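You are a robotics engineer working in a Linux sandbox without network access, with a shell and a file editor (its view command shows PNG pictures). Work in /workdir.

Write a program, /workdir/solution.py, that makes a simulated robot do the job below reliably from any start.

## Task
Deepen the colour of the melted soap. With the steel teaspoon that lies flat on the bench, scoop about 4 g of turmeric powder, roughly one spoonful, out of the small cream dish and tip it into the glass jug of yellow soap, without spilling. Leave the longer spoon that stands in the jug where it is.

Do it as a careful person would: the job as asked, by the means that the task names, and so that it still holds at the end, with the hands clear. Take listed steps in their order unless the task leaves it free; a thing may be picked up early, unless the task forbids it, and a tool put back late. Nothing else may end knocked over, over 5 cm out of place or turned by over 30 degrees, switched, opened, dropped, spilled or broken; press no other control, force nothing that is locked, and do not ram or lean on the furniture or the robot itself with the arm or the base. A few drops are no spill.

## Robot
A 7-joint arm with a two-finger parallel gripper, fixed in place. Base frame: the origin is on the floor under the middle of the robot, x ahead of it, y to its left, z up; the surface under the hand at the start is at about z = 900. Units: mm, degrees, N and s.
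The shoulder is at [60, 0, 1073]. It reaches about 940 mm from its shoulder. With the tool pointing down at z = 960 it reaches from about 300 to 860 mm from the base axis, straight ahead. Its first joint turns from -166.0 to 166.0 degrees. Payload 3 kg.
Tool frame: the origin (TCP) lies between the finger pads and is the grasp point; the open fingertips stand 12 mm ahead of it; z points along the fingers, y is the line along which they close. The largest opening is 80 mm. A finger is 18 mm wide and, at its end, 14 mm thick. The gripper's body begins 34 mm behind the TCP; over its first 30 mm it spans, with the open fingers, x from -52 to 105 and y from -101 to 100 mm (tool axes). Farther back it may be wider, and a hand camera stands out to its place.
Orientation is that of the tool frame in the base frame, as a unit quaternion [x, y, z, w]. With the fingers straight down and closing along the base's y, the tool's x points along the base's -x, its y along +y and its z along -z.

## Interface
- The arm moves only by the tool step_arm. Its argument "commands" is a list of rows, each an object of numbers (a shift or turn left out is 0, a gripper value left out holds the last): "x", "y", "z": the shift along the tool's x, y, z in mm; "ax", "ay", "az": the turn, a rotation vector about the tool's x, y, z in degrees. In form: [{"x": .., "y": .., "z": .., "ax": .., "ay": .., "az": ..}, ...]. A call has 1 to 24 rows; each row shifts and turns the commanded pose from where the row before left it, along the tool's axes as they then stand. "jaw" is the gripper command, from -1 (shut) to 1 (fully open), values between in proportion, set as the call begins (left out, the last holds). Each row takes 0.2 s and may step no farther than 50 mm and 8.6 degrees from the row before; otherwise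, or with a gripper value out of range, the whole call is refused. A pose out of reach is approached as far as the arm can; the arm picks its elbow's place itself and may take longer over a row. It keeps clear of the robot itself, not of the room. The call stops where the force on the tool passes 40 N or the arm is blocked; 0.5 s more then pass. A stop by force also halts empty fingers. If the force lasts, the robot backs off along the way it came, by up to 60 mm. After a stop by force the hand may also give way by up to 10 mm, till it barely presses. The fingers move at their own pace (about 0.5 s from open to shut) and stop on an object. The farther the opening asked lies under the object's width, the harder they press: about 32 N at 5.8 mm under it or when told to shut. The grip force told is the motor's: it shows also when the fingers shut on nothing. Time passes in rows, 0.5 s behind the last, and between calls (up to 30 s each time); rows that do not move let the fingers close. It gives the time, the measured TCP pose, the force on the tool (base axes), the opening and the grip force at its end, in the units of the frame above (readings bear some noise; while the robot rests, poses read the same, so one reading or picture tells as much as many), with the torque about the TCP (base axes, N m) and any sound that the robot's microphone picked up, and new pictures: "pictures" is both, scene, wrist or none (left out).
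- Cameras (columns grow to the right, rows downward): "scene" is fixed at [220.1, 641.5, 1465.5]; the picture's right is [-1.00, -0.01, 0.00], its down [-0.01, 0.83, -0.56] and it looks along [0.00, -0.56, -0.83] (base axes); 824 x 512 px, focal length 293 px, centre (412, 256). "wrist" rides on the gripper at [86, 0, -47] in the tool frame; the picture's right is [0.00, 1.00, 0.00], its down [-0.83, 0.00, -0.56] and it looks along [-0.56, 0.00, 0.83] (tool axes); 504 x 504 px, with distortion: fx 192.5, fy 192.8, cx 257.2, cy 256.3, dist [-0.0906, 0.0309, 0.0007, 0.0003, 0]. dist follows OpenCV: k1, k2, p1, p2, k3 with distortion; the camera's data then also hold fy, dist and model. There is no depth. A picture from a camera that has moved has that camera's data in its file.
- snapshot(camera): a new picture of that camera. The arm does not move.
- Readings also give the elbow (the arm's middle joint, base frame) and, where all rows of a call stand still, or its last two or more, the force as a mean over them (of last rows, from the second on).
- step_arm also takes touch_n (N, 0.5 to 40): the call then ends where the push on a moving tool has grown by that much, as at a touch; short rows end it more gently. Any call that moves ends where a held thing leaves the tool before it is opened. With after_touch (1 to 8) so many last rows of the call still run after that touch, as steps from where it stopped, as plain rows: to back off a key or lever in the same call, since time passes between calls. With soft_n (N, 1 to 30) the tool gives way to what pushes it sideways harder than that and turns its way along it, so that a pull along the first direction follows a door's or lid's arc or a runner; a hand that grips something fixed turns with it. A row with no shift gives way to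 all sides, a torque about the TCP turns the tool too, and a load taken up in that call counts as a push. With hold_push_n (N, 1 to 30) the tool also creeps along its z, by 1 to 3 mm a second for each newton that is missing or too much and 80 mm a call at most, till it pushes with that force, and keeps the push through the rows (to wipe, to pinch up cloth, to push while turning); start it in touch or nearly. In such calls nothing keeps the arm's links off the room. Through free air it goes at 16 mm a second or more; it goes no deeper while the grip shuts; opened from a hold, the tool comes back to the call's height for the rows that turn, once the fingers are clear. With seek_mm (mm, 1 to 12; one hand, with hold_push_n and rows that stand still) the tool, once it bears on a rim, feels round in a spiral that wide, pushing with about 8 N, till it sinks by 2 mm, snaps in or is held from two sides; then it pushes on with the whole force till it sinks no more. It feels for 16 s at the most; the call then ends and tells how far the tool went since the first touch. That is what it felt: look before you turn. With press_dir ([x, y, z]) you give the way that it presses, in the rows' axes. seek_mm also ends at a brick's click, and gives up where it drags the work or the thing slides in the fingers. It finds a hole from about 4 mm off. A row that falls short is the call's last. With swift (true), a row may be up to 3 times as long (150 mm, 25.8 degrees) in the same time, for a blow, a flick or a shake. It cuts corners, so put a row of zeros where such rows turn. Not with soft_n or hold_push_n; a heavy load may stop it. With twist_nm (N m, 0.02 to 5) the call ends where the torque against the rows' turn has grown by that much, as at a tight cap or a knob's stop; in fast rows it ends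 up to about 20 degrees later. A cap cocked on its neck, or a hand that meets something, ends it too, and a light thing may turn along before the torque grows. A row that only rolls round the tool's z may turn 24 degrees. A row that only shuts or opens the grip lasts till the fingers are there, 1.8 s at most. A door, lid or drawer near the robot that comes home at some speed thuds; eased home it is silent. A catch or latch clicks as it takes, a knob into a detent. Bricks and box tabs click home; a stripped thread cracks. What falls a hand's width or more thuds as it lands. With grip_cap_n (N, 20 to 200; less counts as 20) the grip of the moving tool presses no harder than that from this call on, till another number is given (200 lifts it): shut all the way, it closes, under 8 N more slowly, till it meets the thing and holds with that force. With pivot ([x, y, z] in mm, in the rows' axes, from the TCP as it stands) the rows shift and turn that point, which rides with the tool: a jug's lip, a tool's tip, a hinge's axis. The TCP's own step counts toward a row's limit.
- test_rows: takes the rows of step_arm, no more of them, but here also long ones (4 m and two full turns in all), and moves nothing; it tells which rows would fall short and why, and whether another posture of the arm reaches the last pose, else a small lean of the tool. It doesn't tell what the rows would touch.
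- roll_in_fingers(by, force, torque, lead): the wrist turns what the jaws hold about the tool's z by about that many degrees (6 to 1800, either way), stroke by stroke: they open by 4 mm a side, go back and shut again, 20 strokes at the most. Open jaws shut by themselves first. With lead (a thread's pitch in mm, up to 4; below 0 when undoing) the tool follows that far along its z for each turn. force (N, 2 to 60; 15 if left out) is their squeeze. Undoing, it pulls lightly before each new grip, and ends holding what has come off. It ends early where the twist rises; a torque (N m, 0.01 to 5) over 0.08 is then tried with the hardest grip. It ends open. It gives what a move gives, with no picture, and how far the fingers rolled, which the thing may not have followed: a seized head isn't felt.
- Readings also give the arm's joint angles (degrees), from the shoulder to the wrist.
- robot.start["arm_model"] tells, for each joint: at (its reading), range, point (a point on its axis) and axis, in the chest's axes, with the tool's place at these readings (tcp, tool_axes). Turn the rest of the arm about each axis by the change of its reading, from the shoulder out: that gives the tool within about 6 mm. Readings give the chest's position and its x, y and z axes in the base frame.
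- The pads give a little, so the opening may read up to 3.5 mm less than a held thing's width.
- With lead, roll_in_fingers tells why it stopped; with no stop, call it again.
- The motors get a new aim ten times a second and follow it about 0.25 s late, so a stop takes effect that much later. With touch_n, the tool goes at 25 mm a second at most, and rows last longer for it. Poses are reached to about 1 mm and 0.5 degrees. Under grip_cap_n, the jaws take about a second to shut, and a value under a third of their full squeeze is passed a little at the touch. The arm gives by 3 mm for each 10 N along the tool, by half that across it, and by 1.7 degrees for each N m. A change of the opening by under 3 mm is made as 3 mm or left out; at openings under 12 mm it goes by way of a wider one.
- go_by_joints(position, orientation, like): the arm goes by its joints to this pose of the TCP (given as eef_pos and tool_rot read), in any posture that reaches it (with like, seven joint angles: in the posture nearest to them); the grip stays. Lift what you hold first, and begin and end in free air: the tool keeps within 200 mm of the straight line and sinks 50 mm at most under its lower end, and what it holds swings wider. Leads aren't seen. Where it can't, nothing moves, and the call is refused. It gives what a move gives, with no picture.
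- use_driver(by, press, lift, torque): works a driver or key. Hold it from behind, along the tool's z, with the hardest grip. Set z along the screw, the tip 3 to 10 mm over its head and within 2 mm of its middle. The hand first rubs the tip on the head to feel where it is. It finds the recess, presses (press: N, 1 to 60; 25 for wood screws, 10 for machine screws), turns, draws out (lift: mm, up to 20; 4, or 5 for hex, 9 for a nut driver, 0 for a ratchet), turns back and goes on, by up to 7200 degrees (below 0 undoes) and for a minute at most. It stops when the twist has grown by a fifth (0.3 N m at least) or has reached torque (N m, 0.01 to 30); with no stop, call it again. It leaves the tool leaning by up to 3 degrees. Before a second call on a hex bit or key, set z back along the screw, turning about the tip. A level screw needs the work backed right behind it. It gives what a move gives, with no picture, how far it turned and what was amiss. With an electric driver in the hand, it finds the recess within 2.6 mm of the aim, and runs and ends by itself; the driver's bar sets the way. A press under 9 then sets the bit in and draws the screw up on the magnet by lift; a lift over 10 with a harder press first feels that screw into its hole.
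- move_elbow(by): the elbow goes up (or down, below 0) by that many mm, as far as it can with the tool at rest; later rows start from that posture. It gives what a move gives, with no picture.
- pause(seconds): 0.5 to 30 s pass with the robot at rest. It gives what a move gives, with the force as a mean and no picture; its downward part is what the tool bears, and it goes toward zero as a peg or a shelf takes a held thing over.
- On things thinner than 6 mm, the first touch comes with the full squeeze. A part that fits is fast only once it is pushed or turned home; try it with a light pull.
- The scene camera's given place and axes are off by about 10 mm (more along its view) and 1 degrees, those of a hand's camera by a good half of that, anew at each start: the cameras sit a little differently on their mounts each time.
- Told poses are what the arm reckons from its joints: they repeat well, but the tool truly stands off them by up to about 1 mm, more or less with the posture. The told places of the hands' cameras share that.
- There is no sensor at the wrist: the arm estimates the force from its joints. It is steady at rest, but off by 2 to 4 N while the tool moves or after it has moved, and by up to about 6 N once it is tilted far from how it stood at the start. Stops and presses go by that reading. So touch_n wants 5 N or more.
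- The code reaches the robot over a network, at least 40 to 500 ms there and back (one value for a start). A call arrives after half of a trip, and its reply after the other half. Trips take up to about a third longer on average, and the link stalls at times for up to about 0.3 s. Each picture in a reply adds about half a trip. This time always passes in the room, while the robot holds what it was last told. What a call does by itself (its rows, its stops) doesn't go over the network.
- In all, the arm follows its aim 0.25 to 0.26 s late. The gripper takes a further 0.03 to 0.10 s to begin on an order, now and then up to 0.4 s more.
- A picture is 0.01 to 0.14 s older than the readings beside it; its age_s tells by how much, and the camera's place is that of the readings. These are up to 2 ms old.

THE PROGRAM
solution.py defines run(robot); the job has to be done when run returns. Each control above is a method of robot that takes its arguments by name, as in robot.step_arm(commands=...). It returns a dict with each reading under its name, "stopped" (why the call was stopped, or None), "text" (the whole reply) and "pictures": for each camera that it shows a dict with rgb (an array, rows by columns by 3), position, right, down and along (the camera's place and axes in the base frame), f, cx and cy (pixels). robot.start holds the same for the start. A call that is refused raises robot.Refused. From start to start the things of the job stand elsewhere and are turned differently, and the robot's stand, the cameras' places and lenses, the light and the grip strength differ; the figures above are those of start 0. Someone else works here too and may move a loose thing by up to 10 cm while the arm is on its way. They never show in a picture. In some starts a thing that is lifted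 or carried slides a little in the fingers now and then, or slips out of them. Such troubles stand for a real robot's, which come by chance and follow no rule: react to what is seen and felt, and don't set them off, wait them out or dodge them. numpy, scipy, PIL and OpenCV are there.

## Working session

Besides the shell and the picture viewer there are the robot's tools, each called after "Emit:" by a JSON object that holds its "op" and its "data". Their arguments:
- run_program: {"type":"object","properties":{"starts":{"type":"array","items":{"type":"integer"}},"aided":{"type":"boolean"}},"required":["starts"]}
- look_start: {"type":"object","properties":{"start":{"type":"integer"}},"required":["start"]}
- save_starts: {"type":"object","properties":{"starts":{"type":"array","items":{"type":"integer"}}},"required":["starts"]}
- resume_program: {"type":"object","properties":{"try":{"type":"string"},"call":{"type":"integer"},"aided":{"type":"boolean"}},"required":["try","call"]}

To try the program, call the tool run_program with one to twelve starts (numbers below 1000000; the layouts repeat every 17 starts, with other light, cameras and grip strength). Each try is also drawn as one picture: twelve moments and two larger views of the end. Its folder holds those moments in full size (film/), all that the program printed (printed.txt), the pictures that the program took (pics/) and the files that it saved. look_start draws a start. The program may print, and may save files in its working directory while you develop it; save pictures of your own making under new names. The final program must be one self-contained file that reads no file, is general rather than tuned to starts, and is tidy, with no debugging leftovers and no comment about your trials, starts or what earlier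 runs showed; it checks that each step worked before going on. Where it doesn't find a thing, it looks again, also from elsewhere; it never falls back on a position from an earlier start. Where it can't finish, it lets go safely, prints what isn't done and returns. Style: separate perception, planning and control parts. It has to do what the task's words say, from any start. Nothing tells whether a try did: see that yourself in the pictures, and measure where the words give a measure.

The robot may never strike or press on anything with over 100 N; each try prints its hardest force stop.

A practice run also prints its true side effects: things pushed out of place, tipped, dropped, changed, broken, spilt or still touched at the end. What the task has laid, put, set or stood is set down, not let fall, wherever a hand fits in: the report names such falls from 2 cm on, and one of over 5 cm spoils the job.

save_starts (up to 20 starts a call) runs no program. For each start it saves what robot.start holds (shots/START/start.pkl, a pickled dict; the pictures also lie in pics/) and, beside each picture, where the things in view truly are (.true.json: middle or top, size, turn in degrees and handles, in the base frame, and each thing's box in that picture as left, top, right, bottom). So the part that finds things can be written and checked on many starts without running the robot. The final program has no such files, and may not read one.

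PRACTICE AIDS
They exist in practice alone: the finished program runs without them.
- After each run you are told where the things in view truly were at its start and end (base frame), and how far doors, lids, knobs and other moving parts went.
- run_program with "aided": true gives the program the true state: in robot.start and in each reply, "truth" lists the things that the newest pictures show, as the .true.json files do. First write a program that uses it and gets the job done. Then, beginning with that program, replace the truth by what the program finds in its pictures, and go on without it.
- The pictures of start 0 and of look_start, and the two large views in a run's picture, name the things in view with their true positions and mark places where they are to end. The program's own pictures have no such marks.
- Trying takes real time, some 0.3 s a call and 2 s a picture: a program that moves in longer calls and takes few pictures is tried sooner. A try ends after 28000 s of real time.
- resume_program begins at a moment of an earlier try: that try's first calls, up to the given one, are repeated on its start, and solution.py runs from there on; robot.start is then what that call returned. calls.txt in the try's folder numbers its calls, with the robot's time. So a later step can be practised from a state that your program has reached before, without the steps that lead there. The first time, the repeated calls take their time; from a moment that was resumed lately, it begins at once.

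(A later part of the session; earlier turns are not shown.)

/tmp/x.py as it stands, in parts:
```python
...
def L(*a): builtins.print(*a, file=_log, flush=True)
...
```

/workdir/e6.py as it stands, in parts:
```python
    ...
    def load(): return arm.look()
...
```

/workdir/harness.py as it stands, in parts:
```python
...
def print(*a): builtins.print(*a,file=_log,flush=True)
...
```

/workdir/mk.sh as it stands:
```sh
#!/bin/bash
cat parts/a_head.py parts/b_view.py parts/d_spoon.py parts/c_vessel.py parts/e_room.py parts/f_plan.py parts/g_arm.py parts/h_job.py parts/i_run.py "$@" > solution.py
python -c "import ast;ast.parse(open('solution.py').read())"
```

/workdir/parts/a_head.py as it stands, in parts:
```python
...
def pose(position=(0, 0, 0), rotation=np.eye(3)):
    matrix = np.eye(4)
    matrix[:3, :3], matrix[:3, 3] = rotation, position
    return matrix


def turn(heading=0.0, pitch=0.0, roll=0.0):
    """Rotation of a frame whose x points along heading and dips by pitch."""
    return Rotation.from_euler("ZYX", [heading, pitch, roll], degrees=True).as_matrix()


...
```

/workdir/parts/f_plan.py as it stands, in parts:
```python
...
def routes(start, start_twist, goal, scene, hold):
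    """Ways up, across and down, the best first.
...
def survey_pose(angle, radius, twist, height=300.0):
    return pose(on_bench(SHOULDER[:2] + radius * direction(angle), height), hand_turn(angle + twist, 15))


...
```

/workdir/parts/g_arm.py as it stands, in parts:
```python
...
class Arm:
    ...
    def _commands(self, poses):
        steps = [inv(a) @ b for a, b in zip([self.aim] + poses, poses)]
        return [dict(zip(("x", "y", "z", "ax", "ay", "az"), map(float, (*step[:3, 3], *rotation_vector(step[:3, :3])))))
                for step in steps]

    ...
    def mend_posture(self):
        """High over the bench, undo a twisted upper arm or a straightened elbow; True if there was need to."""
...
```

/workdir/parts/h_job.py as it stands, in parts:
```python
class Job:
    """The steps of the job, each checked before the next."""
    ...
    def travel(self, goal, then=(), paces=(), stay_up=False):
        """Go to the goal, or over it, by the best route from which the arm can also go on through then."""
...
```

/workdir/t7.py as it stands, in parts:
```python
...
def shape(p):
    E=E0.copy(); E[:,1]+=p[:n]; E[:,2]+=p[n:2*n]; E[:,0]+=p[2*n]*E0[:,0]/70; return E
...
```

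Emit:
{"op": "run_program", "data": {"starts": [1071,1072,1073,1074,1075,1076,1079,1082,1084,1085]}}

```text
start 1071: the program ran to its end; ended at 113 s after 70 calls; force stops 0; side effects: none; picture: runs/050_start1071/film.png
truly, at the start (base frame, mm): teaspoon middle [92.0, 574.0, 907.0], turned -75.0 degrees; small dish middle [372.0, 630.0, 916.0], turned 153.0 degrees; glass measuring jug middle [558.0, 390.0, 954.0], turned 152.0 degrees; kitchen scale tare button middle [208.0, 604.0, 919.0], slid to -0.0 (shut 0.0, open 2.0)
truly, at the end (base frame, mm): teaspoon middle [90.0, 574.0, 907.0], turned -75.0 degrees; small dish middle [372.0, 630.0, 916.0], turned 153.0 degrees; glass measuring jug middle [558.0, 390.0, 954.0], turned 152.0 degrees; kitchen scale tare button middle [208.0, 604.0, 919.0], slid to -0.0 (shut 0.0, open 2.0); kitchen scale middle [230.0, 704.0, 909.0], turned -45.0 degrees; microwave start button middle [86.0, 864.0, 946.0], slid to -0.0 (shut 0.0, open 2.0); microwave stop button middle [55.0, 895.0, 946.0], slid to -0.0 (shut 0.0, open 2.0); cube of soap base middle [365.0, 828.0, 916.0], turned -45.0 degrees; cube of soap base middle [364.0, 873.0, 916.0], turned -42.0 degrees; soap base tub middle [353.0, 884.0, 925.0], turned -45.0 degrees; cube of soap base middle [388.0, 850.0, 916.0], turned -51.0 degrees; cube of soap base middle [342.0, 896.0, 916.0], turned -38.0 degrees; cube of soap base middle [320.0, 918.0, 916.0], turned -37.0 degrees
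truly, parts that move: kitchen scale tare button slides from 0 (shut) to 2 (open) mm: -0 at the start, -0 to -0 on the way, -0 at the end; spray button slides from 0 (shut) to 6 (open) mm: -0 at the start, -0 to -0 on the way, -0 at the end; microwave time dial turns from 0 (shut) to 330 (open) degrees: 0 at the start, 0 to 0 on the way, 0 at the end; microwave start button slides from 0 (shut) to 2 (open) mm: -0 at the start, -0 to -0 on the way, -0 at the end; microwave stop button slides from 0 (shut) to 2 (open) mm: -0 at the start, -0 to -0 on the way, -0 at the end

start 1072: the program ran to its end; ended at 181 s after 119 calls; force stops 0; side effects: none; picture: runs/050_start1072/film.png
truly, at the start (base frame, mm): teaspoon middle [307.0, 288.0, 907.0], turned 31.0 degrees; small dish middle [358.0, 542.0, 916.0], turned -161.0 degrees; glass measuring jug middle [558.0, 390.0, 954.0], turned 152.0 degrees; kitchen scale tare button middle [208.0, 604.0, 919.0], slid to -0.0 (shut 0.0, open 2.0); kitchen scale middle [230.0, 704.0, 909.0], turned -45.0 degrees; microwave time dial middle [64.0, 873.0, 1046.0], turned to 0.0 degrees (shut 0.0, open 330.0)
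truly, at the end (base frame, mm): teaspoon middle [399.0, 268.0, 907.0], turned 34.0 degrees; small dish middle [358.0, 542.0, 916.0], turned -161.0 degrees; glass measuring jug middle [558.0, 390.0, 954.0], turned 152.0 degrees; stirring spoon middle [567.0, 425.0, 965.0], turned -147.0 degrees; lemongrass oil bottle middle [645.0, 450.0, 939.0], turned -35.0 degrees; soap mould middle [693.0, 163.0, 914.0], turned -45.0 degrees; black bottle cap middle [710.0, 431.0, 908.0], turned -45.0 degrees; soap mould middle [764.0, 234.0, 914.0], turned -45.0 degrees; kitchen scale tare button middle [208.0, 604.0, 919.0], slid to -0.0 (shut 0.0, open 2.0)
truly, parts that move: kitchen scale tare button slides from 0 (shut) to 2 (open) mm: -0 at the start, -0 to -0 on the way, -0 at the end; microwave time dial turns from 0 (shut) to 330 (open) degrees: 0 at the start, 0 to 0 on the way, 0 at the end; spray button slides from 0 (shut) to 6 (open) mm: -0 at the start, -0 to -0 on the way, -0 at the end; microwave start button slides from 0 (shut) to 2 (open) mm: -0 at the start, -0 to -0 on the way, -0 at the end; microwave stop button slides from 0 (shut) to 2 (open) mm: -0 at the start, -0 to -0 on the way, -0 at the end

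start 1073: the program ran to its end; ended at 112 s after 68 calls; force stops 0; side effects: none; picture: runs/050_start1073/film.png
truly, at the start (base frame, mm): teaspoon middle [76.0, 714.0, 907.0], turned 83.0 degrees; small dish middle [335.0, 670.0, 916.0], turned 138.0 degrees; glass measuring jug middle [593.0, 496.0, 954.0], turned 151.0 degrees; stirring spoon middle [602.0, 531.0, 965.0], turned -147.0 degrees
truly, at the end (base frame, mm): teaspoon middle [62.0, 812.0, 907.0], turned 83.0 degrees; small dish middle [335.0, 670.0, 916.0], turned 138.0 degrees; glass measuring jug middle [593.0, 496.0, 954.0], turned 151.0 degrees; microwave start button middle [122.0, 970.0, 946.0], slid to -0.0 (shut 0.0, open 2.0); microwave stop button middle [91.0, 1001.0, 946.0], slid to -0.0 (shut 0.0, open 2.0); kitchen scale tare button middle [243.0, 710.0, 919.0], slid to -0.0 (shut 0.0, open 2.0); kitchen scale middle [265.0, 810.0, 909.0], turned -45.0 degrees; microwave door middle [-45.0, 1159.0, 1041.0], turned to 0.0 degrees (shut 0.0, open 100.0); soap base tub middle [389.0, 990.0, 925.0], turned -45.0 degrees
truly, parts that move: kitchen scale tare button slides from 0 (shut) to 2 (open) mm: -0 at the start, -0 to -0 on the way, -0 at the end; microwave time dial turns from 0 (shut) to 330 (open) degrees: 0 at the start, 0 to 0 on the way, 0 at the end; microwave door turns from 0 (shut) to 100 (open) degrees: 0 at the start, 0 to 0 on the way, 0 at the end; microwave start button slides from 0 (shut) to 2 (open) mm: -0 at the start, -0 to -0 on the way, -0 at the end; microwave stop button slides from 0 (shut) to 2 (open) mm: -0 at the start, -0 to -0 on the way, -0 at the end

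start 1074: the program ran to its end; ended at 142 s after 98 calls; force stops 0; side effects: none; picture: runs/050_start1074/film.png
truly, at the start (base frame, mm): teaspoon middle [111.0, 477.0, 907.0], turned -65.0 degrees; small dish middle [196.0, 313.0, 916.0], turned 77.0 degrees; glass measuring jug middle [487.0, 461.0, 954.0], turned 152.0 degrees; stirring spoon middle [496.0, 496.0, 965.0], turned -147.0 degrees; kitchen scale tare button middle [137.0, 675.0, 919.0], slid to -0.0 (shut 0.0, open 2.0)
truly, at the end (base frame, mm): teaspoon middle [112.0, 478.0, 907.0], turned -64.0 degrees; small dish middle [196.0, 313.0, 916.0], turned 77.0 degrees; glass measuring jug middle [487.0, 461.0, 954.0], turned 152.0 degrees; kitchen scale tare button middle [137.0, 675.0, 919.0], slid to -0.0 (shut 0.0, open 2.0); kitchen scale middle [159.0, 774.0, 909.0], turned -45.0 degrees; stirring spoon middle [496.0, 496.0, 965.0], turned -147.0 degrees
truly, parts that move: kitchen scale tare button slides from 0 (shut) to 2 (open) mm: -0 at the start, -0 to -0 on the way, -0 at the end; spray button slides from 0 (shut) to 6 (open) mm: -0 at the start, -0 to -0 on the way, -0 at the end; on key of the thermometer slides from 0 (shut) to 2 (open) mm: -0 at the start, -0 to -0 on the way, -0 at the end; microwave time dial turns from 0 (shut) to 330 (open) degrees: 0 at the start, 0 to 0 on the way, 0 at the end; microwave start button slides from 0 (shut) to 2 (open) mm: -0 at the start, -0 to -0 on the way, -0 at the end

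start 1075: the program ran to its end; ended at 81 s after 55 calls; force stops 0; side effects: none; picture: runs/050_start1075/film.png
truly, at the start (base frame, mm): teaspoon middle [179.0, 568.0, 907.0], turned 100.0 degrees; small dish middle [282.0, 467.0, 916.0], turned -149.0 degrees; glass measuring jug middle [558.0, 461.0, 954.0], turned 151.0 degrees; soap mould middle [693.0, 233.0, 914.0], turned -45.0 degrees
truly, at the end (base frame, mm): teaspoon middle [179.0, 568.0, 907.0], turned 85.0 degrees; small dish middle [282.0, 467.0, 916.0], turned -149.0 degrees; glass measuring jug middle [558.0, 461.0, 954.0], turned 151.0 degrees; kitchen scale tare button middle [208.0, 675.0, 919.0], slid to -0.0 (shut 0.0, open 2.0); kitchen scale middle [230.0, 774.0, 909.0], turned -45.0 degrees; microwave time dial middle [64.0, 943.0, 1046.0], turned to 0.0 degrees (shut 0.0, open 330.0); stirring spoon middle [567.0, 495.0, 965.0], turned -147.0 degrees; microwave start button middle [86.0, 934.0, 946.0], slid to -0.0 (shut 0.0, open 2.0); cube of soap base middle [365.0, 899.0, 916.0], turned -45.0 degrees; cube of soap base middle [342.0, 920.0, 916.0], turned -39.0 degrees
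truly, parts that move: spray button slides from 0 (shut) to 6 (open) mm: -0 at the start, -0 to -0 on the way, -0 at the end; kitchen scale tare button slides from 0 (shut) to 2 (open) mm: -0 at the start, -0 to -0 on the way, -0 at the end; microwave time dial turns from 0 (shut) to 330 (open) degrees: 0 at the start, 0 to 0 on the way, 0 at the end; microwave start button slides from 0 (shut) to 2 (open) mm: -0 at the start, -0 to -0 on the way, -0 at the end; microwave stop button slides from 0 (shut) to 2 (open) mm: -0 at the start, -0 to -0 on the way, -0 at the end

start 1076: the program ran to its end; ended at 136 s after 69 calls; force stops 0; side effects: none; picture: runs/050_start1076/film.png
truly, at the start (base frame, mm): teaspoon middle [124.0, 517.0, 907.0], turned -132.0 degrees; small dish middle [365.0, 711.0, 916.0], turned -154.0 degrees; glass measuring jug middle [558.0, 532.0, 954.0], turned 151.0 degrees; soap mould middle [693.0, 304.0, 914.0], turned -45.0 degrees
truly, at the end (base frame, mm): teaspoon middle [139.0, 590.0, 907.0], turned -133.0 degrees; small dish middle [365.0, 711.0, 916.0], turned -154.0 degrees; glass measuring jug middle [558.0, 532.0, 954.0], turned 151.0 degrees; kitchen scale tare button middle [208.0, 745.0, 919.0], slid to -0.0 (shut 0.0, open 2.0); kitchen scale middle [230.0, 845.0, 909.0], turned -45.0 degrees; microwave time dial middle [64.0, 1014.0, 1046.0], turned to 0.0 degrees (shut 0.0, open 330.0); stirring spoon middle [567.0, 566.0, 965.0], turned -147.0 degrees; microwave start button middle [86.0, 1005.0, 946.0], slid to -0.0 (shut 0.0, open 2.0)
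truly, parts that move: kitchen scale tare button slides from 0 (shut) to 2 (open) mm: -0 at the start, -0 to -0 on the way, -0 at the end; microwave time dial turns from 0 (shut) to 330 (open) degrees: 0 at the start, 0 to 0 on the way, 0 at the end; microwave start button slides from 0 (shut) to 2 (open) mm: -0 at the start, -0 to -0 on the way, -0 at the end; microwave stop button slides from 0 (shut) to 2 (open) mm: -0 at the start, -0 to -0 on the way, -0 at the end

start 1079: the program ran to its end; ended at 99 s after 57 calls; force stops 0; side effects: none; picture: runs/050_start1079/film.png
truly, at the start (base frame, mm): teaspoon middle [338.0, 352.0, 907.0], turned -150.0 degrees; small dish middle [599.0, 216.0, 916.0], turned 22.0 degrees; glass measuring jug middle [671.0, -69.0, 954.0], turned 106.0 degrees; kitchen scale tare button middle [574.0, 330.0, 919.0], slid to -0.0 (shut 0.0, open 2.0)
truly, at the end (base frame, mm): teaspoon middle [337.0, 353.0, 907.0], turned -149.0 degrees; small dish middle [599.0, 216.0, 916.0], turned 22.0 degrees; glass measuring jug middle [671.0, -69.0, 954.0], turned 106.0 degrees; kitchen scale tare button middle [574.0, 330.0, 919.0], slid to -0.0 (shut 0.0, open 2.0); kitchen scale middle [660.0, 385.0, 909.0], turned -90.0 degrees; microwave time dial middle [663.0, 621.0, 1046.0], turned to 0.0 degrees (shut 0.0, open 330.0); microwave start button middle [672.0, 599.0, 946.0], slid to -0.0 (shut 0.0, open 2.0)
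truly, parts that move: kitchen scale tare button slides from 0 (shut) to 2 (open) mm: -0 at the start, -0 to -0 on the way, -0 at the end; microwave time dial turns from 0 (shut) to 330 (open) degrees: 0 at the start, 0 to 0 on the way, 0 at the end; microwave start button slides from 0 (shut) to 2 (open) mm: -0 at the start, -0 to -0 on the way, -0 at the end; microwave stop button slides from 0 (shut) to 2 (open) mm: -0 at the start, -0 to -0 on the way, -0 at the end

start 1082: the program ran to its end; ended at 189 s after 615 calls; force stops 0; side effects: none; picture: runs/050_start1082/film.png
truly, at the start (base frame, mm): teaspoon middle [172.0, 556.0, 907.0], turned 177.0 degrees; small dish middle [175.0, 376.0, 916.0], turned 77.0 degrees; glass measuring jug middle [558.0, 461.0, 954.0], turned 152.0 degrees
truly, at the end (base frame, mm): teaspoon middle [172.0, 556.0, 907.0], turned 177.0 degrees; small dish middle [175.0, 376.0, 916.0], turned 77.0 degrees; glass measuring jug middle [558.0, 461.0, 954.0], turned 152.0 degrees
Stopped: the arm cannot get round to look at the bench.
Stopped: the arm cannot get round to look at the bench.
Stopped: the arm cannot get round to look at the bench.
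Not done: no turmeric has gone into the jug.

start 1084: the program ran to its end; ended at 165 s after 144 calls; force stops 0; side effects: none; picture: runs/050_start1084/film.png
truly, at the start (base frame, mm): teaspoon middle [62.0, 508.0, 907.0], turned 117.0 degrees; small dish middle [484.0, 592.0, 916.0], turned 62.0 degrees; glass measuring jug middle [593.0, 426.0, 954.0], turned 151.0 degrees; kitchen scale tare button middle [243.0, 639.0, 919.0], slid to -0.0 (shut 0.0, open 2.0); kitchen scale middle [265.0, 739.0, 909.0], turned -45.0 degrees; stirring spoon middle [602.0, 460.0, 965.0], turned -147.0 degrees
truly, at the end (base frame, mm): teaspoon middle [61.0, 507.0, 907.0], turned 102.0 degrees; small dish middle [484.0, 592.0, 916.0], turned 62.0 degrees; glass measuring jug middle [593.0, 426.0, 954.0], turned 151.0 degrees; kitchen scale tare button middle [243.0, 639.0, 919.0], slid to -0.0 (shut 0.0, open 2.0); kitchen scale middle [265.0, 739.0, 909.0], turned -45.0 degrees
truly, parts that move: kitchen scale tare button slides from 0 (shut) to 2 (open) mm: -0 at the start, -0 to -0 on the way, -0 at the end; spray button slides from 0 (shut) to 6 (open) mm: -0 at the start, -0 to -0 on the way, -0 at the end; microwave start button slides from 0 (shut) to 2 (open) mm: -0 at the start, -0 to -0 on the way, -0 at the end; microwave time dial turns from 0 (shut) to 330 (open) degrees: 0 at the start, 0 to 0 on the way, 0 at the end

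start 1085: the program ran to its end; ended at 107 s after 58 calls; force stops 0; side effects: none; picture: runs/050_start1085/film.png
truly, at the start (base frame, mm): teaspoon middle [52.0, 692.0, 907.0], turned -78.0 degrees; small dish middle [329.0, 709.0, 916.0], turned 79.0 degrees; glass measuring jug middle [558.0, 532.0, 954.0], turned 152.0 degrees
truly, at the end (base frame, mm): teaspoon middle [51.0, 692.0, 907.0], turned -78.0 degrees; small dish middle [329.0, 709.0, 916.0], turned 79.0 degrees; glass measuring jug middle [558.0, 532.0, 954.0], turned 152.0 degrees; kitchen scale tare button middle [208.0, 745.0, 919.0], slid to -0.0 (shut 0.0, open 2.0); kitchen scale middle [229.0, 845.0, 909.0], turned -45.0 degrees; microwave time dial middle [64.0, 1014.0, 1046.0], turned to 0.0 degrees (shut 0.0, open 330.0); microwave start button middle [86.0, 1005.0, 946.0], slid to -0.0 (shut 0.0, open 2.0); microwave stop button middle [55.0, 1036.0, 946.0], slid to -0.0 (shut 0.0, open 2.0)
truly, parts that move: kitchen scale tare button slides from 0 (shut) to 2 (open) mm: -0 at the start, -0 to -0 on the way, -0 at the end; microwave time dial turns from 0 (shut) to 330 (open) degrees: 0 at the start, 0 to 0 on the way, 0 at the end; microwave start button slides from 0 (shut) to 2 (open) mm: -0 at the start, -0 to -0 on the way, -0 at the end; microwave stop button slides from 0 (shut) to 2 (open) mm: -0 at the start, -0 to -0 on the way, -0 at the end
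```

```bash
cd /workdir && awk '{print $4}' runs/050_start1082/calls.txt | uniq -c | head -50 | tr '\n' ';' | tr -s ' '; echo; head -8 runs/050_start1082/calls.txt; cat runs/050_start1082/pics/000_wrist.json | head -c 600
```

```text
 1 step_arm; 192 test_rows; 1 step_arm; 192 test_rows; 1 step_arm; 192 test_rows;
1 0.9 s step_arm
2 1.2 s test_rows
3 1.5 s test_rows
4 1.8 s test_rows
5 2.1 s test_rows
6 2.5 s test_rows
7 2.8 s test_rows
8 3.1 s test_rows
{"position": [-177.2, 374.0, 1215.2], "right": [-0.0015, 1.0, -0.001], "down": [0.8266, 0.0018, 0.5628], "along": [0.5628, 0.0, -0.8266], "f": 192.5, "cx": 257.2, "cy": 256.3, "fy": 192.8, "dist": [-0.0906, 0.0309, 0.0007, 0.0003, 0], "model": "radial", "age_s": 0.037}
```

View /workdir/runs/050_start1082/film.png

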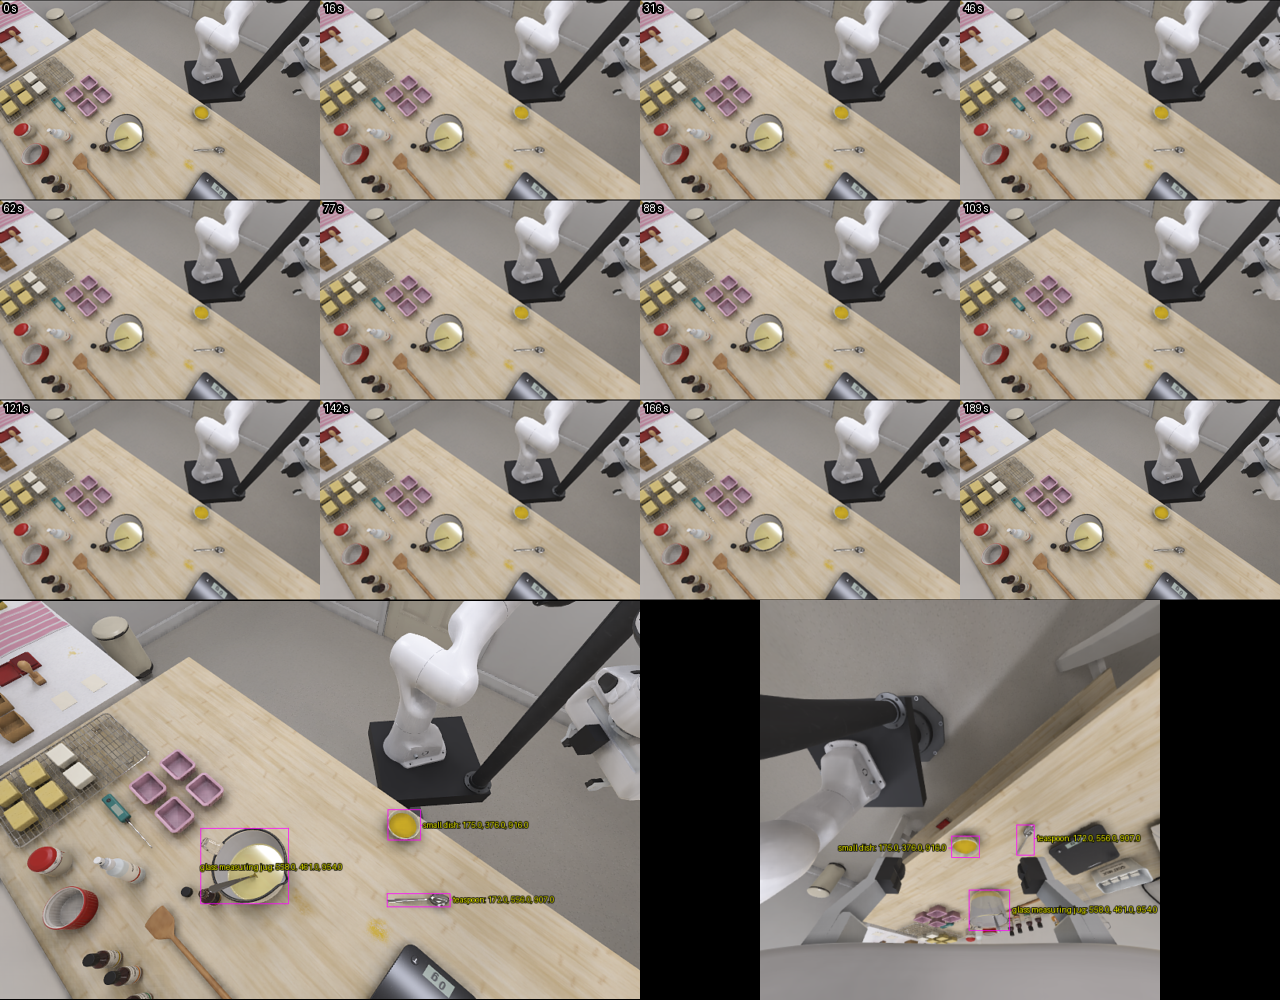

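```bash
cd /workdir && python - <<'EOF'
import pickle,glob,json,numpy as np,collections
seen=collections.defaultdict(list)
for f in glob.glob('shots/*/start.pkl'):
    s=pickle.load(open(f,'rb')); n=int(f.split('/')[1])
    seen[(n%17,tuple(np.round(np.array(s['eef_pos'])/10).astype(int)*10),tuple(np.round(np.array(s['joint angles'])/5).astype(int)*5))].append(n)
for k in sorted(seen): print(k[0],[int(v) for v in k[1]],[int(v) for v in k[2]],seen[k][:6])
print()
seen=collections.defaultdict(set)
for f in glob.glob('runs/*/pics/000_wrist.json'):
    n=int(f.split('start')[1].split('/')[0])
    seen[(n%17,tuple(int(v) for v in np.round(np.array(json.load(open(f))['position'])/20)*20))].add(n)
for k in sorted(seen):
    if k[0]==11 or k[1][0]<0: print(k,sorted(seen[k]))
EOF
cat > e14.py <<'EOF'

def run(robot):
    job = Job(robot); arm = job.arm
    L(robot.start['text'] if 'text' in robot.start else '', robot.start['joint angles'], arm.twist)
    goal = survey_pose(*job.STATIONS[2])
    for poses in routes(arm.aim, arm.twist, goal, None, None):
        L(robot.test_rows(commands=arm._commands(poses[:-1:4] + [goal]))['text'][:330])
    try: L(robot.go_by_joints(position=goal[:3, 3].tolist(), orientation=Rotation.from_matrix(goal[:3, :3]).as_quat().tolist(), like=[85, 0, 0, 100, 0, 80, 0])['text'])
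    except robot.Refused as e: L('refused', e)
EOF
cat dbg.py e14.py > /tmp/x.py && ./mk.sh /tmp/x.py
```

```text
0 [-10, 440, 1220] [50, -25, 40, 115, 15, 85, 85] [136]
0 [230, 450, 1190] [70, -15, 0, 115, 0, 75, 70] [153]
0 [310, 360, 1210] [50, -20, 0, 120, 0, 80, 55] [0]
0 [340, 310, 1210] [45, -25, 5, 125, 0, 80, 45] [102]
0 [440, 140, 1160] [15, -30, 0, 135, 0, 75, 20] [119]
1 [10, 450, 1240] [50, -25, 40, 115, 15, 85, 85] [1]
1 [140, 380, 1170] [75, -30, 0, 135, 0, 75, 75] [154]
1 [160, 510, 1180] [75, -10, 0, 110, 0, 75, 80] [137]
1 [250, 470, 1180] [65, -10, 0, 115, 0, 75, 70] [103]
1 [410, 10, 1230] [0, -35, 0, 130, 0, 85, 0] [120]
2 [-130, 470, 1190] [85, -10, 25, 115, 5, 75, 110] [121]
2 [200, 490, 1220] [75, -10, 0, 105, 0, 85, 75] [104]
2 [240, 510, 1180] [70, -5, 0, 110, 0, 75, 70] [138]
2 [290, 330, 1210] [50, -30, 5, 125, 0, 80, 55] [2]
2 [400, 260, 1240] [35, -25, 5, 120, 0, 85, 35] [155]
3 [-70, 390, 1170] [90, -30, 15, 130, 5, 75, 100] [156]
3 [-30, 480, 1160] [50, -20, 45, 120, 10, 75, 90] [3]
3 [-30, 480, 1240] [50, -20, 45, 105, 10, 85, 90] [105]
3 [200, 520, 1230] [75, -5, 0, 100, 0, 85, 75] [139]
3 [250, 420, 1210] [65, -20, 0, 115, 0, 80, 65] [122]
4 [-100, 470, 1140] [60, -15, 45, 120, 10, 70, 100] [140]
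4 [90, 480, 1220] [70, -15, 15, 115, 5, 80, 85] [123]
4 [140, 350, 1170] [75, -35, 5, 140, 0, 80, 75] [157]
4 [200, 520, 1220] [75, -5, 0, 100, 0, 80, 75] [4]
4 [370, 410, 1150] [50, -10, 0, 115, 0, 70, 55] [106]
5 [-60, 500, 1180] [50, -15, 50, 115, 10, 75, 95] [5]
5 [330, 370, 1220] [50, -20, 0, 115, 0, 80, 55] [107]
5 [330, 380, 1170] [55, -15, 0, 125, 0, 75, 55] [124]
5 [420, 330, 1170] [40, -15, 0, 115, 0, 75, 40] [141]
5 [440, 180, 1210] [20, -25, 5, 125, 0, 80, 25] [158]
6 [-30, 400, 1230] [70, -30, 25, 125, 10, 85, 90] [108]
6 [240, 450, 1200] [65, -15, 0, 115, 0, 80, 70] [159]
6 [280, 480, 1150] [65, -5, 0, 115, 0, 70, 65] [6]
6 [300, 300, 1150] [65, -30, -10, 140, -5, 75, 60] [125]
6 [400, 90, 1140] [15, -40, 0, 145, 0, 75, 15] [142]
7 [-120, 470, 1140] [85, -10, 25, 120, 5, 70, 105] [7]
7 [-50, 410, 1200] [70, -30, 25, 125, 10, 80, 95] [126]
7 [40, 390, 1180] [65, -35, 25, 135, 15, 80, 80] [143]
7 [260, 270, 1220] [50, -40, 0, 135, 0, 85, 50] [109]
8 [300, 380, 1180] [55, -20, 0, 125, 0, 75, 55] [110]
8 [330, 400, 1210] [55, -15, 0, 115, 0, 80, 55] [8]
8 [420, 230, 1230] [30, -25, 5, 120, 0, 85, 30] [127]
8 [480, -220, 1210] [-10, -15, -15, 115, -5, 80, -25] [144]
9 [60, 430, 1190] [65, -25, 20, 125, 10, 80, 80] [145]
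9 [110, 370, 1160] [75, -35, 5, 140, 5, 75, 80] [9]
9 [340, 290, 1190] [45, -30, 5, 130, 0, 80, 45] [111]
9 [410, 120, 1240] [15, -35, 5, 125, 5, 85, 15] [128]
10 [30, 370, 1170] [65, -35, 25, 135, 15, 80, 80] [10]
10 [280, 390, 1220] [60, -20, 0, 120, 0, 80, 60] [112]
10 [290, 260, 1200] [50, -40, 0, 135, 0, 85, 50] [146]
10 [400, 340, 1200] [40, -15, 0, 115, 0, 80, 45] [129]
11 [-50, 480, 1230] [45, -20, 50, 110, 15, 85, 90] [11]
11 [310, 330, 1160] [50, -25, 0, 135, 0, 75, 50] [130]
11 [320, 370, 1210] [55, -20, 0, 120, 0, 80, 55] [147]
11 [490, 200, 1190] [25, -15, 0, 120, 0, 75, 25] [113]
12 [290, 370, 1210] [55, -20, 5, 120, 0, 80, 55] [114]
12 [380, 310, 1250] [45, -20, 0, 115, 0, 85, 45] [148]
12 [400, 80, 1140] [10, -40, 0, 145, 0, 75, 15] [131]
12 [530, 20, 1170] [0, -15, 0, 125, 0, 75, 0] [12]
13 [-10, 410, 1200] [55, -35, 35, 125, 20, 85, 80] [132]
13 [-10, 450, 1170] [50, -25, 40, 125, 20, 75, 85] [149]
13 [290, 470, 1250] [60, -5, 0, 100, 0, 85, 65] [115]
13 [420, 70, 1240] [5, -35, 5, 125, 5, 90, 10] [13]
14 [-70, 500, 1250] [25, -20, 65, 100, 20, 90, 90] [14]
14 [90, 420, 1230] [70, -25, 10, 120, 5, 85, 80] [150]
14 [120, 480, 1220] [70, -15, 10, 110, 0, 80, 80] [116]
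14 [380, 160, 1200] [20, -35, 5, 135, 0, 80, 25] [133]
15 [0, 490, 1140] [50, -20, 40, 120, 10, 70, 85] [100]
15 [140, 480, 1210] [75, -15, 5, 115, 0, 80, 80] [15]
15 [180, 450, 1240] [75, -15, 0, 110, 0, 85, 75] [151]
15 [350, 180, 1180] [25, -40, 5, 140, 0, 80, 30] [117]
15 [470, 170, 1240] [20, -20, 0, 115, 0, 85, 20] [134]
16 [-50, 430, 1250] [75, -25, 25, 115, 10, 85, 95] [118]
16 [20, 440, 1200] [55, -25, 30, 120, 15, 80, 80] [152]
16 [80, 530, 1200] [70, -5, 20, 105, 0, 80, 85] [16]
16 [340, 180, 1160] [30, -40, 5, 145, 0, 80, 30] [101]
16 [450, 270, 1150] [35, -15, 0, 125, 0, 70, 35] [135]

(0, (-120, 460, 1280)) [238]
(0, (-100, 420, 1220)) [1071]
(0, (-60, 420, 1280)) [204]
(1, (-80, 460, 1280)) [1]
(1, (-80, 480, 1220)) [1072]
(1, (-40, 440, 1240)) [1021]
(1, (-40, 460, 1240)) [205]
(2, (-220, 460, 1240)) [121]
(2, (-200, 480, 1280)) [36]
(3, (-160, 440, 1240)) [241]
(3, (-120, 480, 1200)) [3]
(4, (-80, 460, 1260)) [208]
(5, (-140, 500, 1220)) [5]
(5, (-20, 460, 1300)) [1059]
(7, (-200, 480, 1180)) [7]
(7, (-120, 420, 1280)) [245]
(7, (-120, 460, 1260)) [211]
(10, (-160, 440, 1260)) [231]
(10, (-60, 380, 1220)) [10]
(11, (-180, 380, 1220)) [1082]
(11, (-140, 480, 1280)) [11]
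(11, (-80, 500, 1300)) [45]
(11, (60, 440, 1200)) [232]
(11, (120, 520, 1260)) [28]
(11, (200, 380, 1220)) [1014]
(11, (300, 260, 1220)) [215]
(12, (-80, 420, 1280)) [1015]
(14, (-180, 500, 1280)) [1085]
(14, (-180, 520, 1280)) [235]
(14, (-40, 480, 1260)) [1068]
(14, (-20, 380, 1220)) [1017]
(15, (-80, 480, 1180)) [100]
```

Emit:
{"op": "run_program", "data": {"starts": [1082], "aided": true}}

```text
start 1082: the program ran to its end; ended at 5 s after 17 calls; force stops 0; side effects: none; picture: runs/051_start1082/film.png
truly, at the start (base frame, mm): teaspoon middle [172.0, 556.0, 907.0], turned 177.0 degrees; small dish middle [175.0, 376.0, 916.0], turned 77.0 degrees; glass measuring jug middle [558.0, 461.0, 954.0], turned 152.0 degrees
truly, at the end (base frame, mm): teaspoon middle [172.0, 556.0, 907.0], turned 177.0 degrees; small dish middle [175.0, 376.0, 916.0], turned 77.0 degrees; glass measuring jug middle [558.0, 461.0, 954.0], turned 152.0 degrees
```

```bash
cd /workdir && cut -c1-300 runs/051_start1082/log.txt
```

```text
t: 0.0
eef_pos: [-91.0, 373.0, 1168.8]
tool_rot: [-0.001, 1.0, 0.0, 0.001]
force: [0.0, 0.0, 0.0]
ft_torque: [0.0, 0.0, 0.0]
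opening: 79.9
finger_force: 0.1
joint angles: [35.3, -58.6, 51.4, 129.0, 42.0, 94.9, 72.8]
elbow: [-176.0, -88.2, 1282.0]
chest position: [0.0, 0.0, 1073.0]
chest axes: [[1.0, 0.0004, 0.0], [-0.0004, 1.0, 0.0], [0.0, 0.0, 1.0]] [35.3, -58.6, 51.4, 129.0, 42.0, 94.9, 72.8] 68.07522204414006
would fall short: row 2, 3, 4, 5, 6, 7 (row 2: the arm would meet the robot's body; short by 48.0 mm and 16.0 degrees; another posture of the arm reaches the last pose)
would fall short: row 2, 3, 4, 5, 6, 7 (row 2: the arm would meet the robot's body; short by 37.0 mm and 15.0 degrees; another posture of the arm reaches the last pose)
would fall short: row 2, 3, 4, 5, 6, 7 (row 2: the arm would meet the robot's body; short by 47.0 mm and 11.0 degrees; another posture of the arm reaches the last pose)
would fall short: row 2, 3, 4, 5, 6, 7 (row 2: the arm would meet the robot's body; short by 47.0 mm and 15.0 degrees; another posture of the arm reaches the last pose)
would fall short: row 2, 3, 4, 5, 6, 7 (row 2: the arm would meet the robot's body; short by 60.0 mm and 10.0 degrees; another posture of the arm reaches the last pose)
would fall short: row 2, 3, 4, 5, 6, 7 (row 2: the arm would meet the robot's body; short by 45.0 mm and 10.0 degrees; another posture of the arm reaches the last pose)
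would fall short: row 3, 4, 5, 6, 7 (row 3: the arm would meet the robot's body; short by 98.0 mm and 16.0 degrees; another posture of the arm reaches the last pose)
would fall short: row 2, 3, 4, 5, 6, 7 (row 2: the arm would meet the robot's body; short by 6.0 mm and 1.0 degrees; another posture of the arm reaches the last pose)
would fall short: row 3, 4, 5, 6, 7 (row 3: the arm would meet the robot's body; short by 41.0 mm and 14.0 degrees; another posture of the arm reaches the last pose)
would fall short: row 2, 3, 4, 5, 6, 7 (row 2: the arm would meet the robot's body; short by 18.0 mm and 8.0 degrees; another posture of the arm reaches the last pose)
would fall short: row 3, 4, 5, 6, 7 (row 3: the arm would meet the robot's body; short by 51.0 mm and 13.0 degrees; another posture of the arm reaches the last pose)
would fall short: row 2, 3, 4, 5, 6, 7 (row 2: the arm would meet the robot's body; short by 24.0 mm and 9.0 degrees; another posture of the arm reaches the last pose)
would fall short: row 3, 4, 5, 6, 7 (row 3: the arm would meet the robot's body; short by 77.0 mm and 16.0 degrees; another posture of the arm reaches the last pose)
would fall short: row 2, 3, 4, 5, 6, 7 (row 2: the arm would meet the robot's body; short by 23.0 mm and 6.0 degrees; another posture of the arm reaches the last pose)
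would fall short: row 3, 4, 5, 6, 7 (row 3: the arm would meet the robot's body; short by 96.0 mm and 17.0 degrees; another posture of the arm reaches the last pose)
would fall short: row 2, 3, 4, 5, 6, 7 (row 2: the arm would meet the robot's body; short by 5.0 mm and 1.0 degrees; another posture of the arm reaches the last pose)
refused it found no way there; nothing moved
```

```bash
cd /workdir && python - <<'EOF'
import cv2,numpy as np,json
a=cv2.imread('runs/050_start1082/pics/000_scene.png'); b=cv2.imread('runs/050_start1082/pics/000_wrist.png')
b=cv2.copyMakeBorder(b,0,a.shape[0]-b.shape[0],0,0,cv2.BORDER_CONSTANT)
cv2.imwrite('v/a.png',np.hstack([a,b])); print(open('runs/050_start1082/pics/000_scene.json').read())
EOF
```

```text
{"position": [399.4, 643.1, 1624.5], "right": [-0.9965, 0.0841, 0.0], "down": [0.0749, 0.8874, -0.4549], "along": [-0.0383, -0.4533, -0.8905], "f": 370.7, "cx": 412.0, "cy": 256.0, "age_s": 0.057}
```

View /workdir/v/a.png

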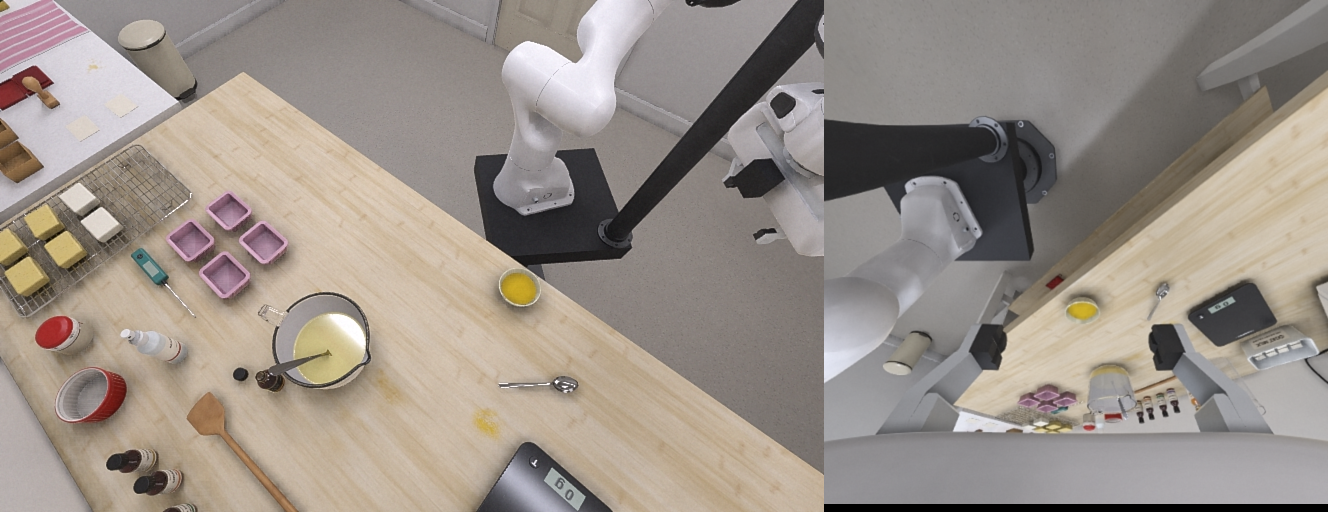

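```bash
cd /workdir && cat > e14.py <<'EOF'

def run(robot):
    job = Job(robot); arm = job.arm
    m = robot.start['arm_model']; L(np.array(m['point']) + [0, 0, 1073])
    for by in (300, 300):
        arm.reading = robot.move_elbow(by=by); arm.aim = arm.hand
        L(arm.reading['text'].replace('\n', ' '))
    goal = survey_pose(*job.STATIONS[0])
    for poses in list(routes(arm.aim, arm.twist, goal, None, None))[:4]:
        L(robot.test_rows(commands=arm._commands(poses[:-1:4] + [goal]))['text'][:330])
    L(arm.mend_posture())
    L(job.travel(goal))
EOF
cat dbg.py e14.py > /tmp/x.py && ./mk.sh /tmp/x.py
```

```text
(no output)
```

Emit:
{"op": "run_program", "data": {"starts": [1082], "aided": true}}

```text
start 1082: the program ran to its end; ended at 20 s after 58 calls; force stops 0; side effects: none; picture: runs/052_start1082/film.png
truly, at the start (base frame, mm): teaspoon middle [172.0, 556.0, 907.0], turned 177.0 degrees; small dish middle [175.0, 376.0, 916.0], turned 77.0 degrees; glass measuring jug middle [558.0, 461.0, 954.0], turned 152.0 degrees
truly, at the end (base frame, mm): teaspoon middle [172.0, 556.0, 907.0], turned 177.0 degrees; small dish middle [175.0, 376.0, 916.0], turned 77.0 degrees; glass measuring jug middle [558.0, 461.0, 954.0], turned 152.0 degrees
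```

```bash
cd /workdir && cut -c1-420 runs/052_start1082/log.txt | head -30
```

```text
[[  60.     0.  1073. ]
 [  60.     0.  1073. ]
 [-160.2 -155.9 1237.5]
 [-175.5  -87.8 1281.5]
 [-117.   289.  1375.7]
 [-117.   289.  1375.7]
 [ -90.9  373.1 1268.8]]
t: 1.0 eef_pos: [-90.8, 373.0, 1168.8] tool_rot: [0.0, 1.0, 0.0, 0.001] force: [0.2, -0.2, -0.1] ft_torque: [0.02, 0.01, 0.01] opening: 79.9 finger_force: 0.1 joint angles: [35.3, -58.6, 51.4, 129.0, 42.0, 94.9, 72.8] elbow: [-175.9, -88.1, 1281.1] out of reach, approached as far as the arm can: row 1 chest position: [0.0, 0.0, 1073.0] chest axes: [[1.0, 0.0, 0.0], [0.0, 1.0, 0.0], [0.0, 0.0, 1.0]]
t: 2.1 eef_pos: [-90.8, 373.0, 1168.8] tool_rot: [0.0, 1.0, 0.0, 0.001] force: [0.2, -0.2, 0.0] ft_torque: [0.02, 0.02, 0.0] opening: 79.9 finger_force: 0.1 joint angles: [35.3, -58.6, 51.4, 129.0, 42.0, 94.9, 72.8] elbow: [-176.0, -88.2, 1282.2] out of reach, approached as far as the arm can: row 1 chest position: [0.0, 0.0, 1073.0] chest axes: [[1.0, 0.0, 0.0], [0.0, 1.0, 0.0], [0.0, 0.0, 1.0]]
would fall short: row 2, 3, 4, 5, 6, 7 (row 2: the arm would meet the robot's body; short by 141.0 mm and 3.0 degrees; another posture of the arm reaches the last pose)
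would fall short: row 2, 3, 4, 5, 6, 7 (row 2: the arm would meet the robot's body; short by 134.0 mm and 3.0 degrees; another posture of the arm reaches the last pose)
would fall short: row 2, 3, 4, 5, 6, 7 (row 2: the arm would meet the robot's body; short by 136.0 mm and 3.0 degrees; another posture of the arm reaches the last pose)
would fall short: row 2, 3, 4, 5, 6, 7 (row 2: the arm would meet the robot's body; short by 133.0 mm and 3.0 degrees; another posture of the arm reaches the last pose)
mend_posture True [35.3, -58.6, 51.4, 129.0, 42.0, 94.9, 72.8] [-90.8, 373.0, 1168.8] None
True
   NOGO 8 twist 68->180 would fall short: row 2, 3, 4, 5, 6, 7, 8 (row 2: the arm would meet the robot's body; short by 141.0 mm and 3.0 degrees; another posture of the arm reaches the last pose)
   NOGO 8 twist 68->180 would fall short: row 2, 3, 4, 5, 6, 7, 8 (row 2: the arm would meet the robot's body; short by 134.0 mm and 3.0 degrees; another posture of the arm reaches the last pose)
   NOGO 8 twist 68->180 would fall short: row 2, 3, 4, 5, 6, 7, 8 (row 2: the arm would meet the robot's body; short by 136.0 mm and 3.0 degrees; another posture of the arm reaches the last pose)
   NOGO 8 twist 68->180 would fall short: row 2, 3, 4, 5, 6, 7, 8 (row 2: the arm would meet the robot's body; short by 133.0 mm and 3.0 degrees; another posture of the arm reaches the last pose)
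   NOGO 8 twist 68->180 would fall short: row 2, 3, 4, 5, 6, 7, 8 (row 2: the arm would meet the robot's body; short by 151.0 mm and 3.0 degrees; another posture of the arm reaches the last pose)
   NOGO 8 twist 68->180 would fall short: row 2, 3, 4, 5, 6, 7, 8 (row 2: the arm would meet the robot's body; short by 116.0 mm and 3.0 degrees; another posture of the arm reaches the last pose)
   NOGO 8 twist 68->180 would fall short: row 2, 3, 4, 5, 6, 7, 8 (row 2: the arm would meet the robot's body; short by 193.0 mm and 4.0 degrees; another posture of the arm reaches the last pose)
   NOGO 8 twist 68->180 would fall short: row 2, 3, 4, 5, 6, 7, 8 (row 2: the arm would meet the robot's body; short by 125.0 mm and 3.0 degrees; another posture of the arm reaches the last pose)
   NOGO 8 twist 68->180 would fall short: row 2, 3, 4, 5, 6, 7, 8 (row 2: the arm would meet the robot's body; short by 95.0 mm and 2.0 degrees; another posture of the arm reaches the last pose)
   NOGO 8 twist 68->180 would fall short: row 2, 3, 4, 5, 6, 7, 8 (row 2: the arm would meet the robot's body; short by 113.0 mm and 4.0 degrees; another posture of the arm reaches the last pose)
   NOGO 8 twist 68->180 would fall short: row 2, 3, 4, 5, 6, 7, 8 (row 2: the arm would meet the robot's body; short by 101.0 mm and 3.0 degrees; another posture of the arm reaches the last pose)
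   NOGO 8 twist 68->180 would fall short: row 2, 3, 4, 5, 6, 7, 8 (row 2: the arm would meet the robot's body; short by 112.0 mm and 4.0 degrees; another posture of the arm reaches the last pose)
   NOGO 8 twist 68->180 would fall short: row 2, 3, 4, 5, 6, 7, 8 (row 2: the arm would meet the robot's body; short by 113.0 mm and 3.0 degrees; another posture of the arm reaches the last pose)
   NOGO 8 twist 68->180 would fall short: row 2, 3, 4, 5, 6, 7, 8 (row 2: the arm would meet the robot's body; short by 116.0 mm and 4.0 degrees; another posture of the arm reaches the last pose)
   NOGO 8 twist 68->180 would fall short: row 2, 3, 4, 5, 6, 7, 8 (row 2: the arm would meet the robot's body; short by 129.0 mm and 3.0 degrees; another posture of the arm reaches the last pose)
```

```bash
cd /workdir && cat > e14.py <<'EOF'

def run(robot):
    job = Job(robot); arm = job.arm
    start = arm.aim
    goal = survey_pose(60, 500, 100)
    def test(name, poses):
        t = robot.test_rows(commands=arm._commands(poses))['text']
        L(name, t.replace('would fall short: ', '').replace('another posture of the arm reaches the last pose', 'ap')[:130])
    for shift in ((30, 0, 0), (-60, 0, 0), (0, 100, 0), (0, -60, 0), (0, 0, -100), (100, 100, 0), (100, 200, 0), (0, 250, 0)):
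        a = pose(shift) @ start
        test(f'shift {shift}', [a, pose((200, 0, 0)) @ a])
    for up in (100, 200, 300, 380):
        for dy in (0, 100):
            a = pose((0, dy, up)) @ start
            test(f'up {up} {dy}', [a, pose((150, 0, 0)) @ a, pose((300, 0, 0)) @ a, goal])
    for az in (-90, -45, 45, 90):
        a = start @ pose(rotation=turn(az))
        test(f'roll {az}', [a, pose((150, 0, 0)) @ a])
    for axis in ((1, 0), (-1, 0), (0, 1), (0, -1)):
        for ang in (40, 80):
            R = Rotation.from_rotvec(np.array([*axis, 0]) * ang, degrees=True).as_matrix()
            a = start @ pose((0, 0, -210)) @ pose(rotation=R) @ pose((0, 0, 210))
            test(f'tilt {axis} {ang}', [a, pose((150, 0, 0)) @ a, pose((300, 0, 0)) @ a])
    for target in (pose((200, 0, 0)) @ start, pose((100, 100, 200)) @ start, pose((300, 0, 300)) @ start, goal):
        try:
            r = robot.go_by_joints(position=target[:3, 3].tolist(), orientation=Rotation.from_matrix(target[:3, :3]).as_quat().tolist()); L(r['text']); break
        except robot.Refused as e: L('refused', e)
EOF
cat dbg.py e14.py > /tmp/x.py && ./mk.sh /tmp/x.py
```

```text
(no output)
```

Emit:
{"op": "run_program", "data": {"starts": [1082], "aided": true}}

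```text
start 1082: the program ran to its end; ended at 10 s after 32 calls; force stops 0; side effects: none; picture: runs/053_start1082/film.png
truly, at the start (base frame, mm): teaspoon middle [172.0, 556.0, 907.0], turned 177.0 degrees; small dish middle [175.0, 376.0, 916.0], turned 77.0 degrees; glass measuring jug middle [558.0, 461.0, 954.0], turned 152.0 degrees
truly, at the end (base frame, mm): teaspoon middle [172.0, 556.0, 907.0], turned 177.0 degrees; small dish middle [175.0, 376.0, 916.0], turned 77.0 degrees; glass measuring jug middle [558.0, 461.0, 954.0], turned 152.0 degrees
```

```bash
cd /workdir && cut -c1-200 runs/053_start1082/log.txt | sed "s/the arm would meet the robot's body/BODY/"
```

```text
shift (30, 0, 0) row 2 (row 2: BODY; short by 200.0 mm and 0.0 degrees; ap)
shift (-60, 0, 0) row 2 (row 2: BODY; short by 120.0 mm and 0.0 degrees; ap)
shift (0, 100, 0) row 2 (row 2: BODY; short by 158.0 mm and 0.0 degrees; ap)
shift (0, -60, 0) row 1, 2 (row 1: BODY; short by 10.0 mm and 0.0 degrees; ap)
shift (0, 0, -100) row 2 (row 2: BODY; short by 169.0 mm and 0.0 degrees; ap)
shift (100, 100, 0) row 1, 2 (row 1: BODY; short by 69.0 mm and 0.0 degrees; ap)
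shift (100, 200, 0) row 1, 2 (row 1: BODY; short by 122.0 mm and 0.0 degrees; ap)
shift (0, 250, 0) row 1, 2 (row 1: BODY; short by 100.0 mm and 0.0 degrees; ap)
up 100 0 row 1, 2, 3, 4 (row 1: BODY; short by 22.0 mm and 0.0 degrees; ap)
up 100 100 row 1, 2, 3, 4 (row 1: BODY; short by 44.0 mm and 0.0 degrees; ap)
up 200 0 row 1, 2, 3, 4 (row 1: BODY; short by 116.0 mm and 0.0 degrees; ap)
up 200 100 row 1, 2, 3, 4 (row 1: BODY; short by 120.0 mm and 0.0 degrees; ap)
up 300 0 row 1, 2, 3, 4 (row 1: BODY; short by 224.0 mm and 0.0 degrees; ap)
up 300 100 row 1, 2, 3, 4 (row 1: BODY; short by 209.0 mm and 0.0 degrees; ap)
up 380 0 row 1, 2, 3, 4 (row 1: BODY; short by 297.0 mm and 0.0 degrees; ap)
up 380 100 row 1, 2, 3, 4 (row 1: BODY; short by 318.0 mm and 0.0 degrees; ap)
roll -90 row 2 (row 2: BODY; short by 150.0 mm and 0.0 degrees; ap)
roll -45 row 2 (row 2: BODY; short by 131.0 mm and 0.0 degrees; ap)
roll 45 row 2 (row 2: BODY; short by 137.0 mm and 0.0 degrees; ap)
roll 90 row 1, 2 (row 1: joint 2, 7 at its end (1 is at the shoulder); short by 2.0 mm and 19.0 degrees; ap)
tilt (1, 0) 40 row 2, 3 (row 2: BODY; short by 149.0 mm and 0.0 degrees; ap)
tilt (1, 0) 80 row 1, 2, 3 (row 1: BODY; short by 43.0 mm and 13.0 degrees; ap)
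tilt (-1, 0) 40 row 2, 3 (row 2: BODY; short by 131.0 mm and 0.0 degrees; ap)
tilt (-1, 0) 80 row 2, 3 (row 2: BODY; short by 93.0 mm and 0.0 degrees; ap)
tilt (0, 1) 40 row 2, 3 (row 2: BODY; short by 150.0 mm and 0.0 degrees; ap)
tilt (0, 1) 80 row 1, 2, 3 (row 1: BODY; short by 233.0 mm and 69.0 degrees; ap)
tilt (0, -1) 40 row 2, 3 (row 2: BODY; short by 150.0 mm and 0.0 degrees; ap)
tilt (0, -1) 80 row 1, 2, 3 (row 1: BODY; short by 36.0 mm and 11.0 degrees; ap)
refused it found no way there; nothing moved
refused it found no way there; nothing moved
refused it found no way there; nothing moved
refused it found no way there; nothing moved
```

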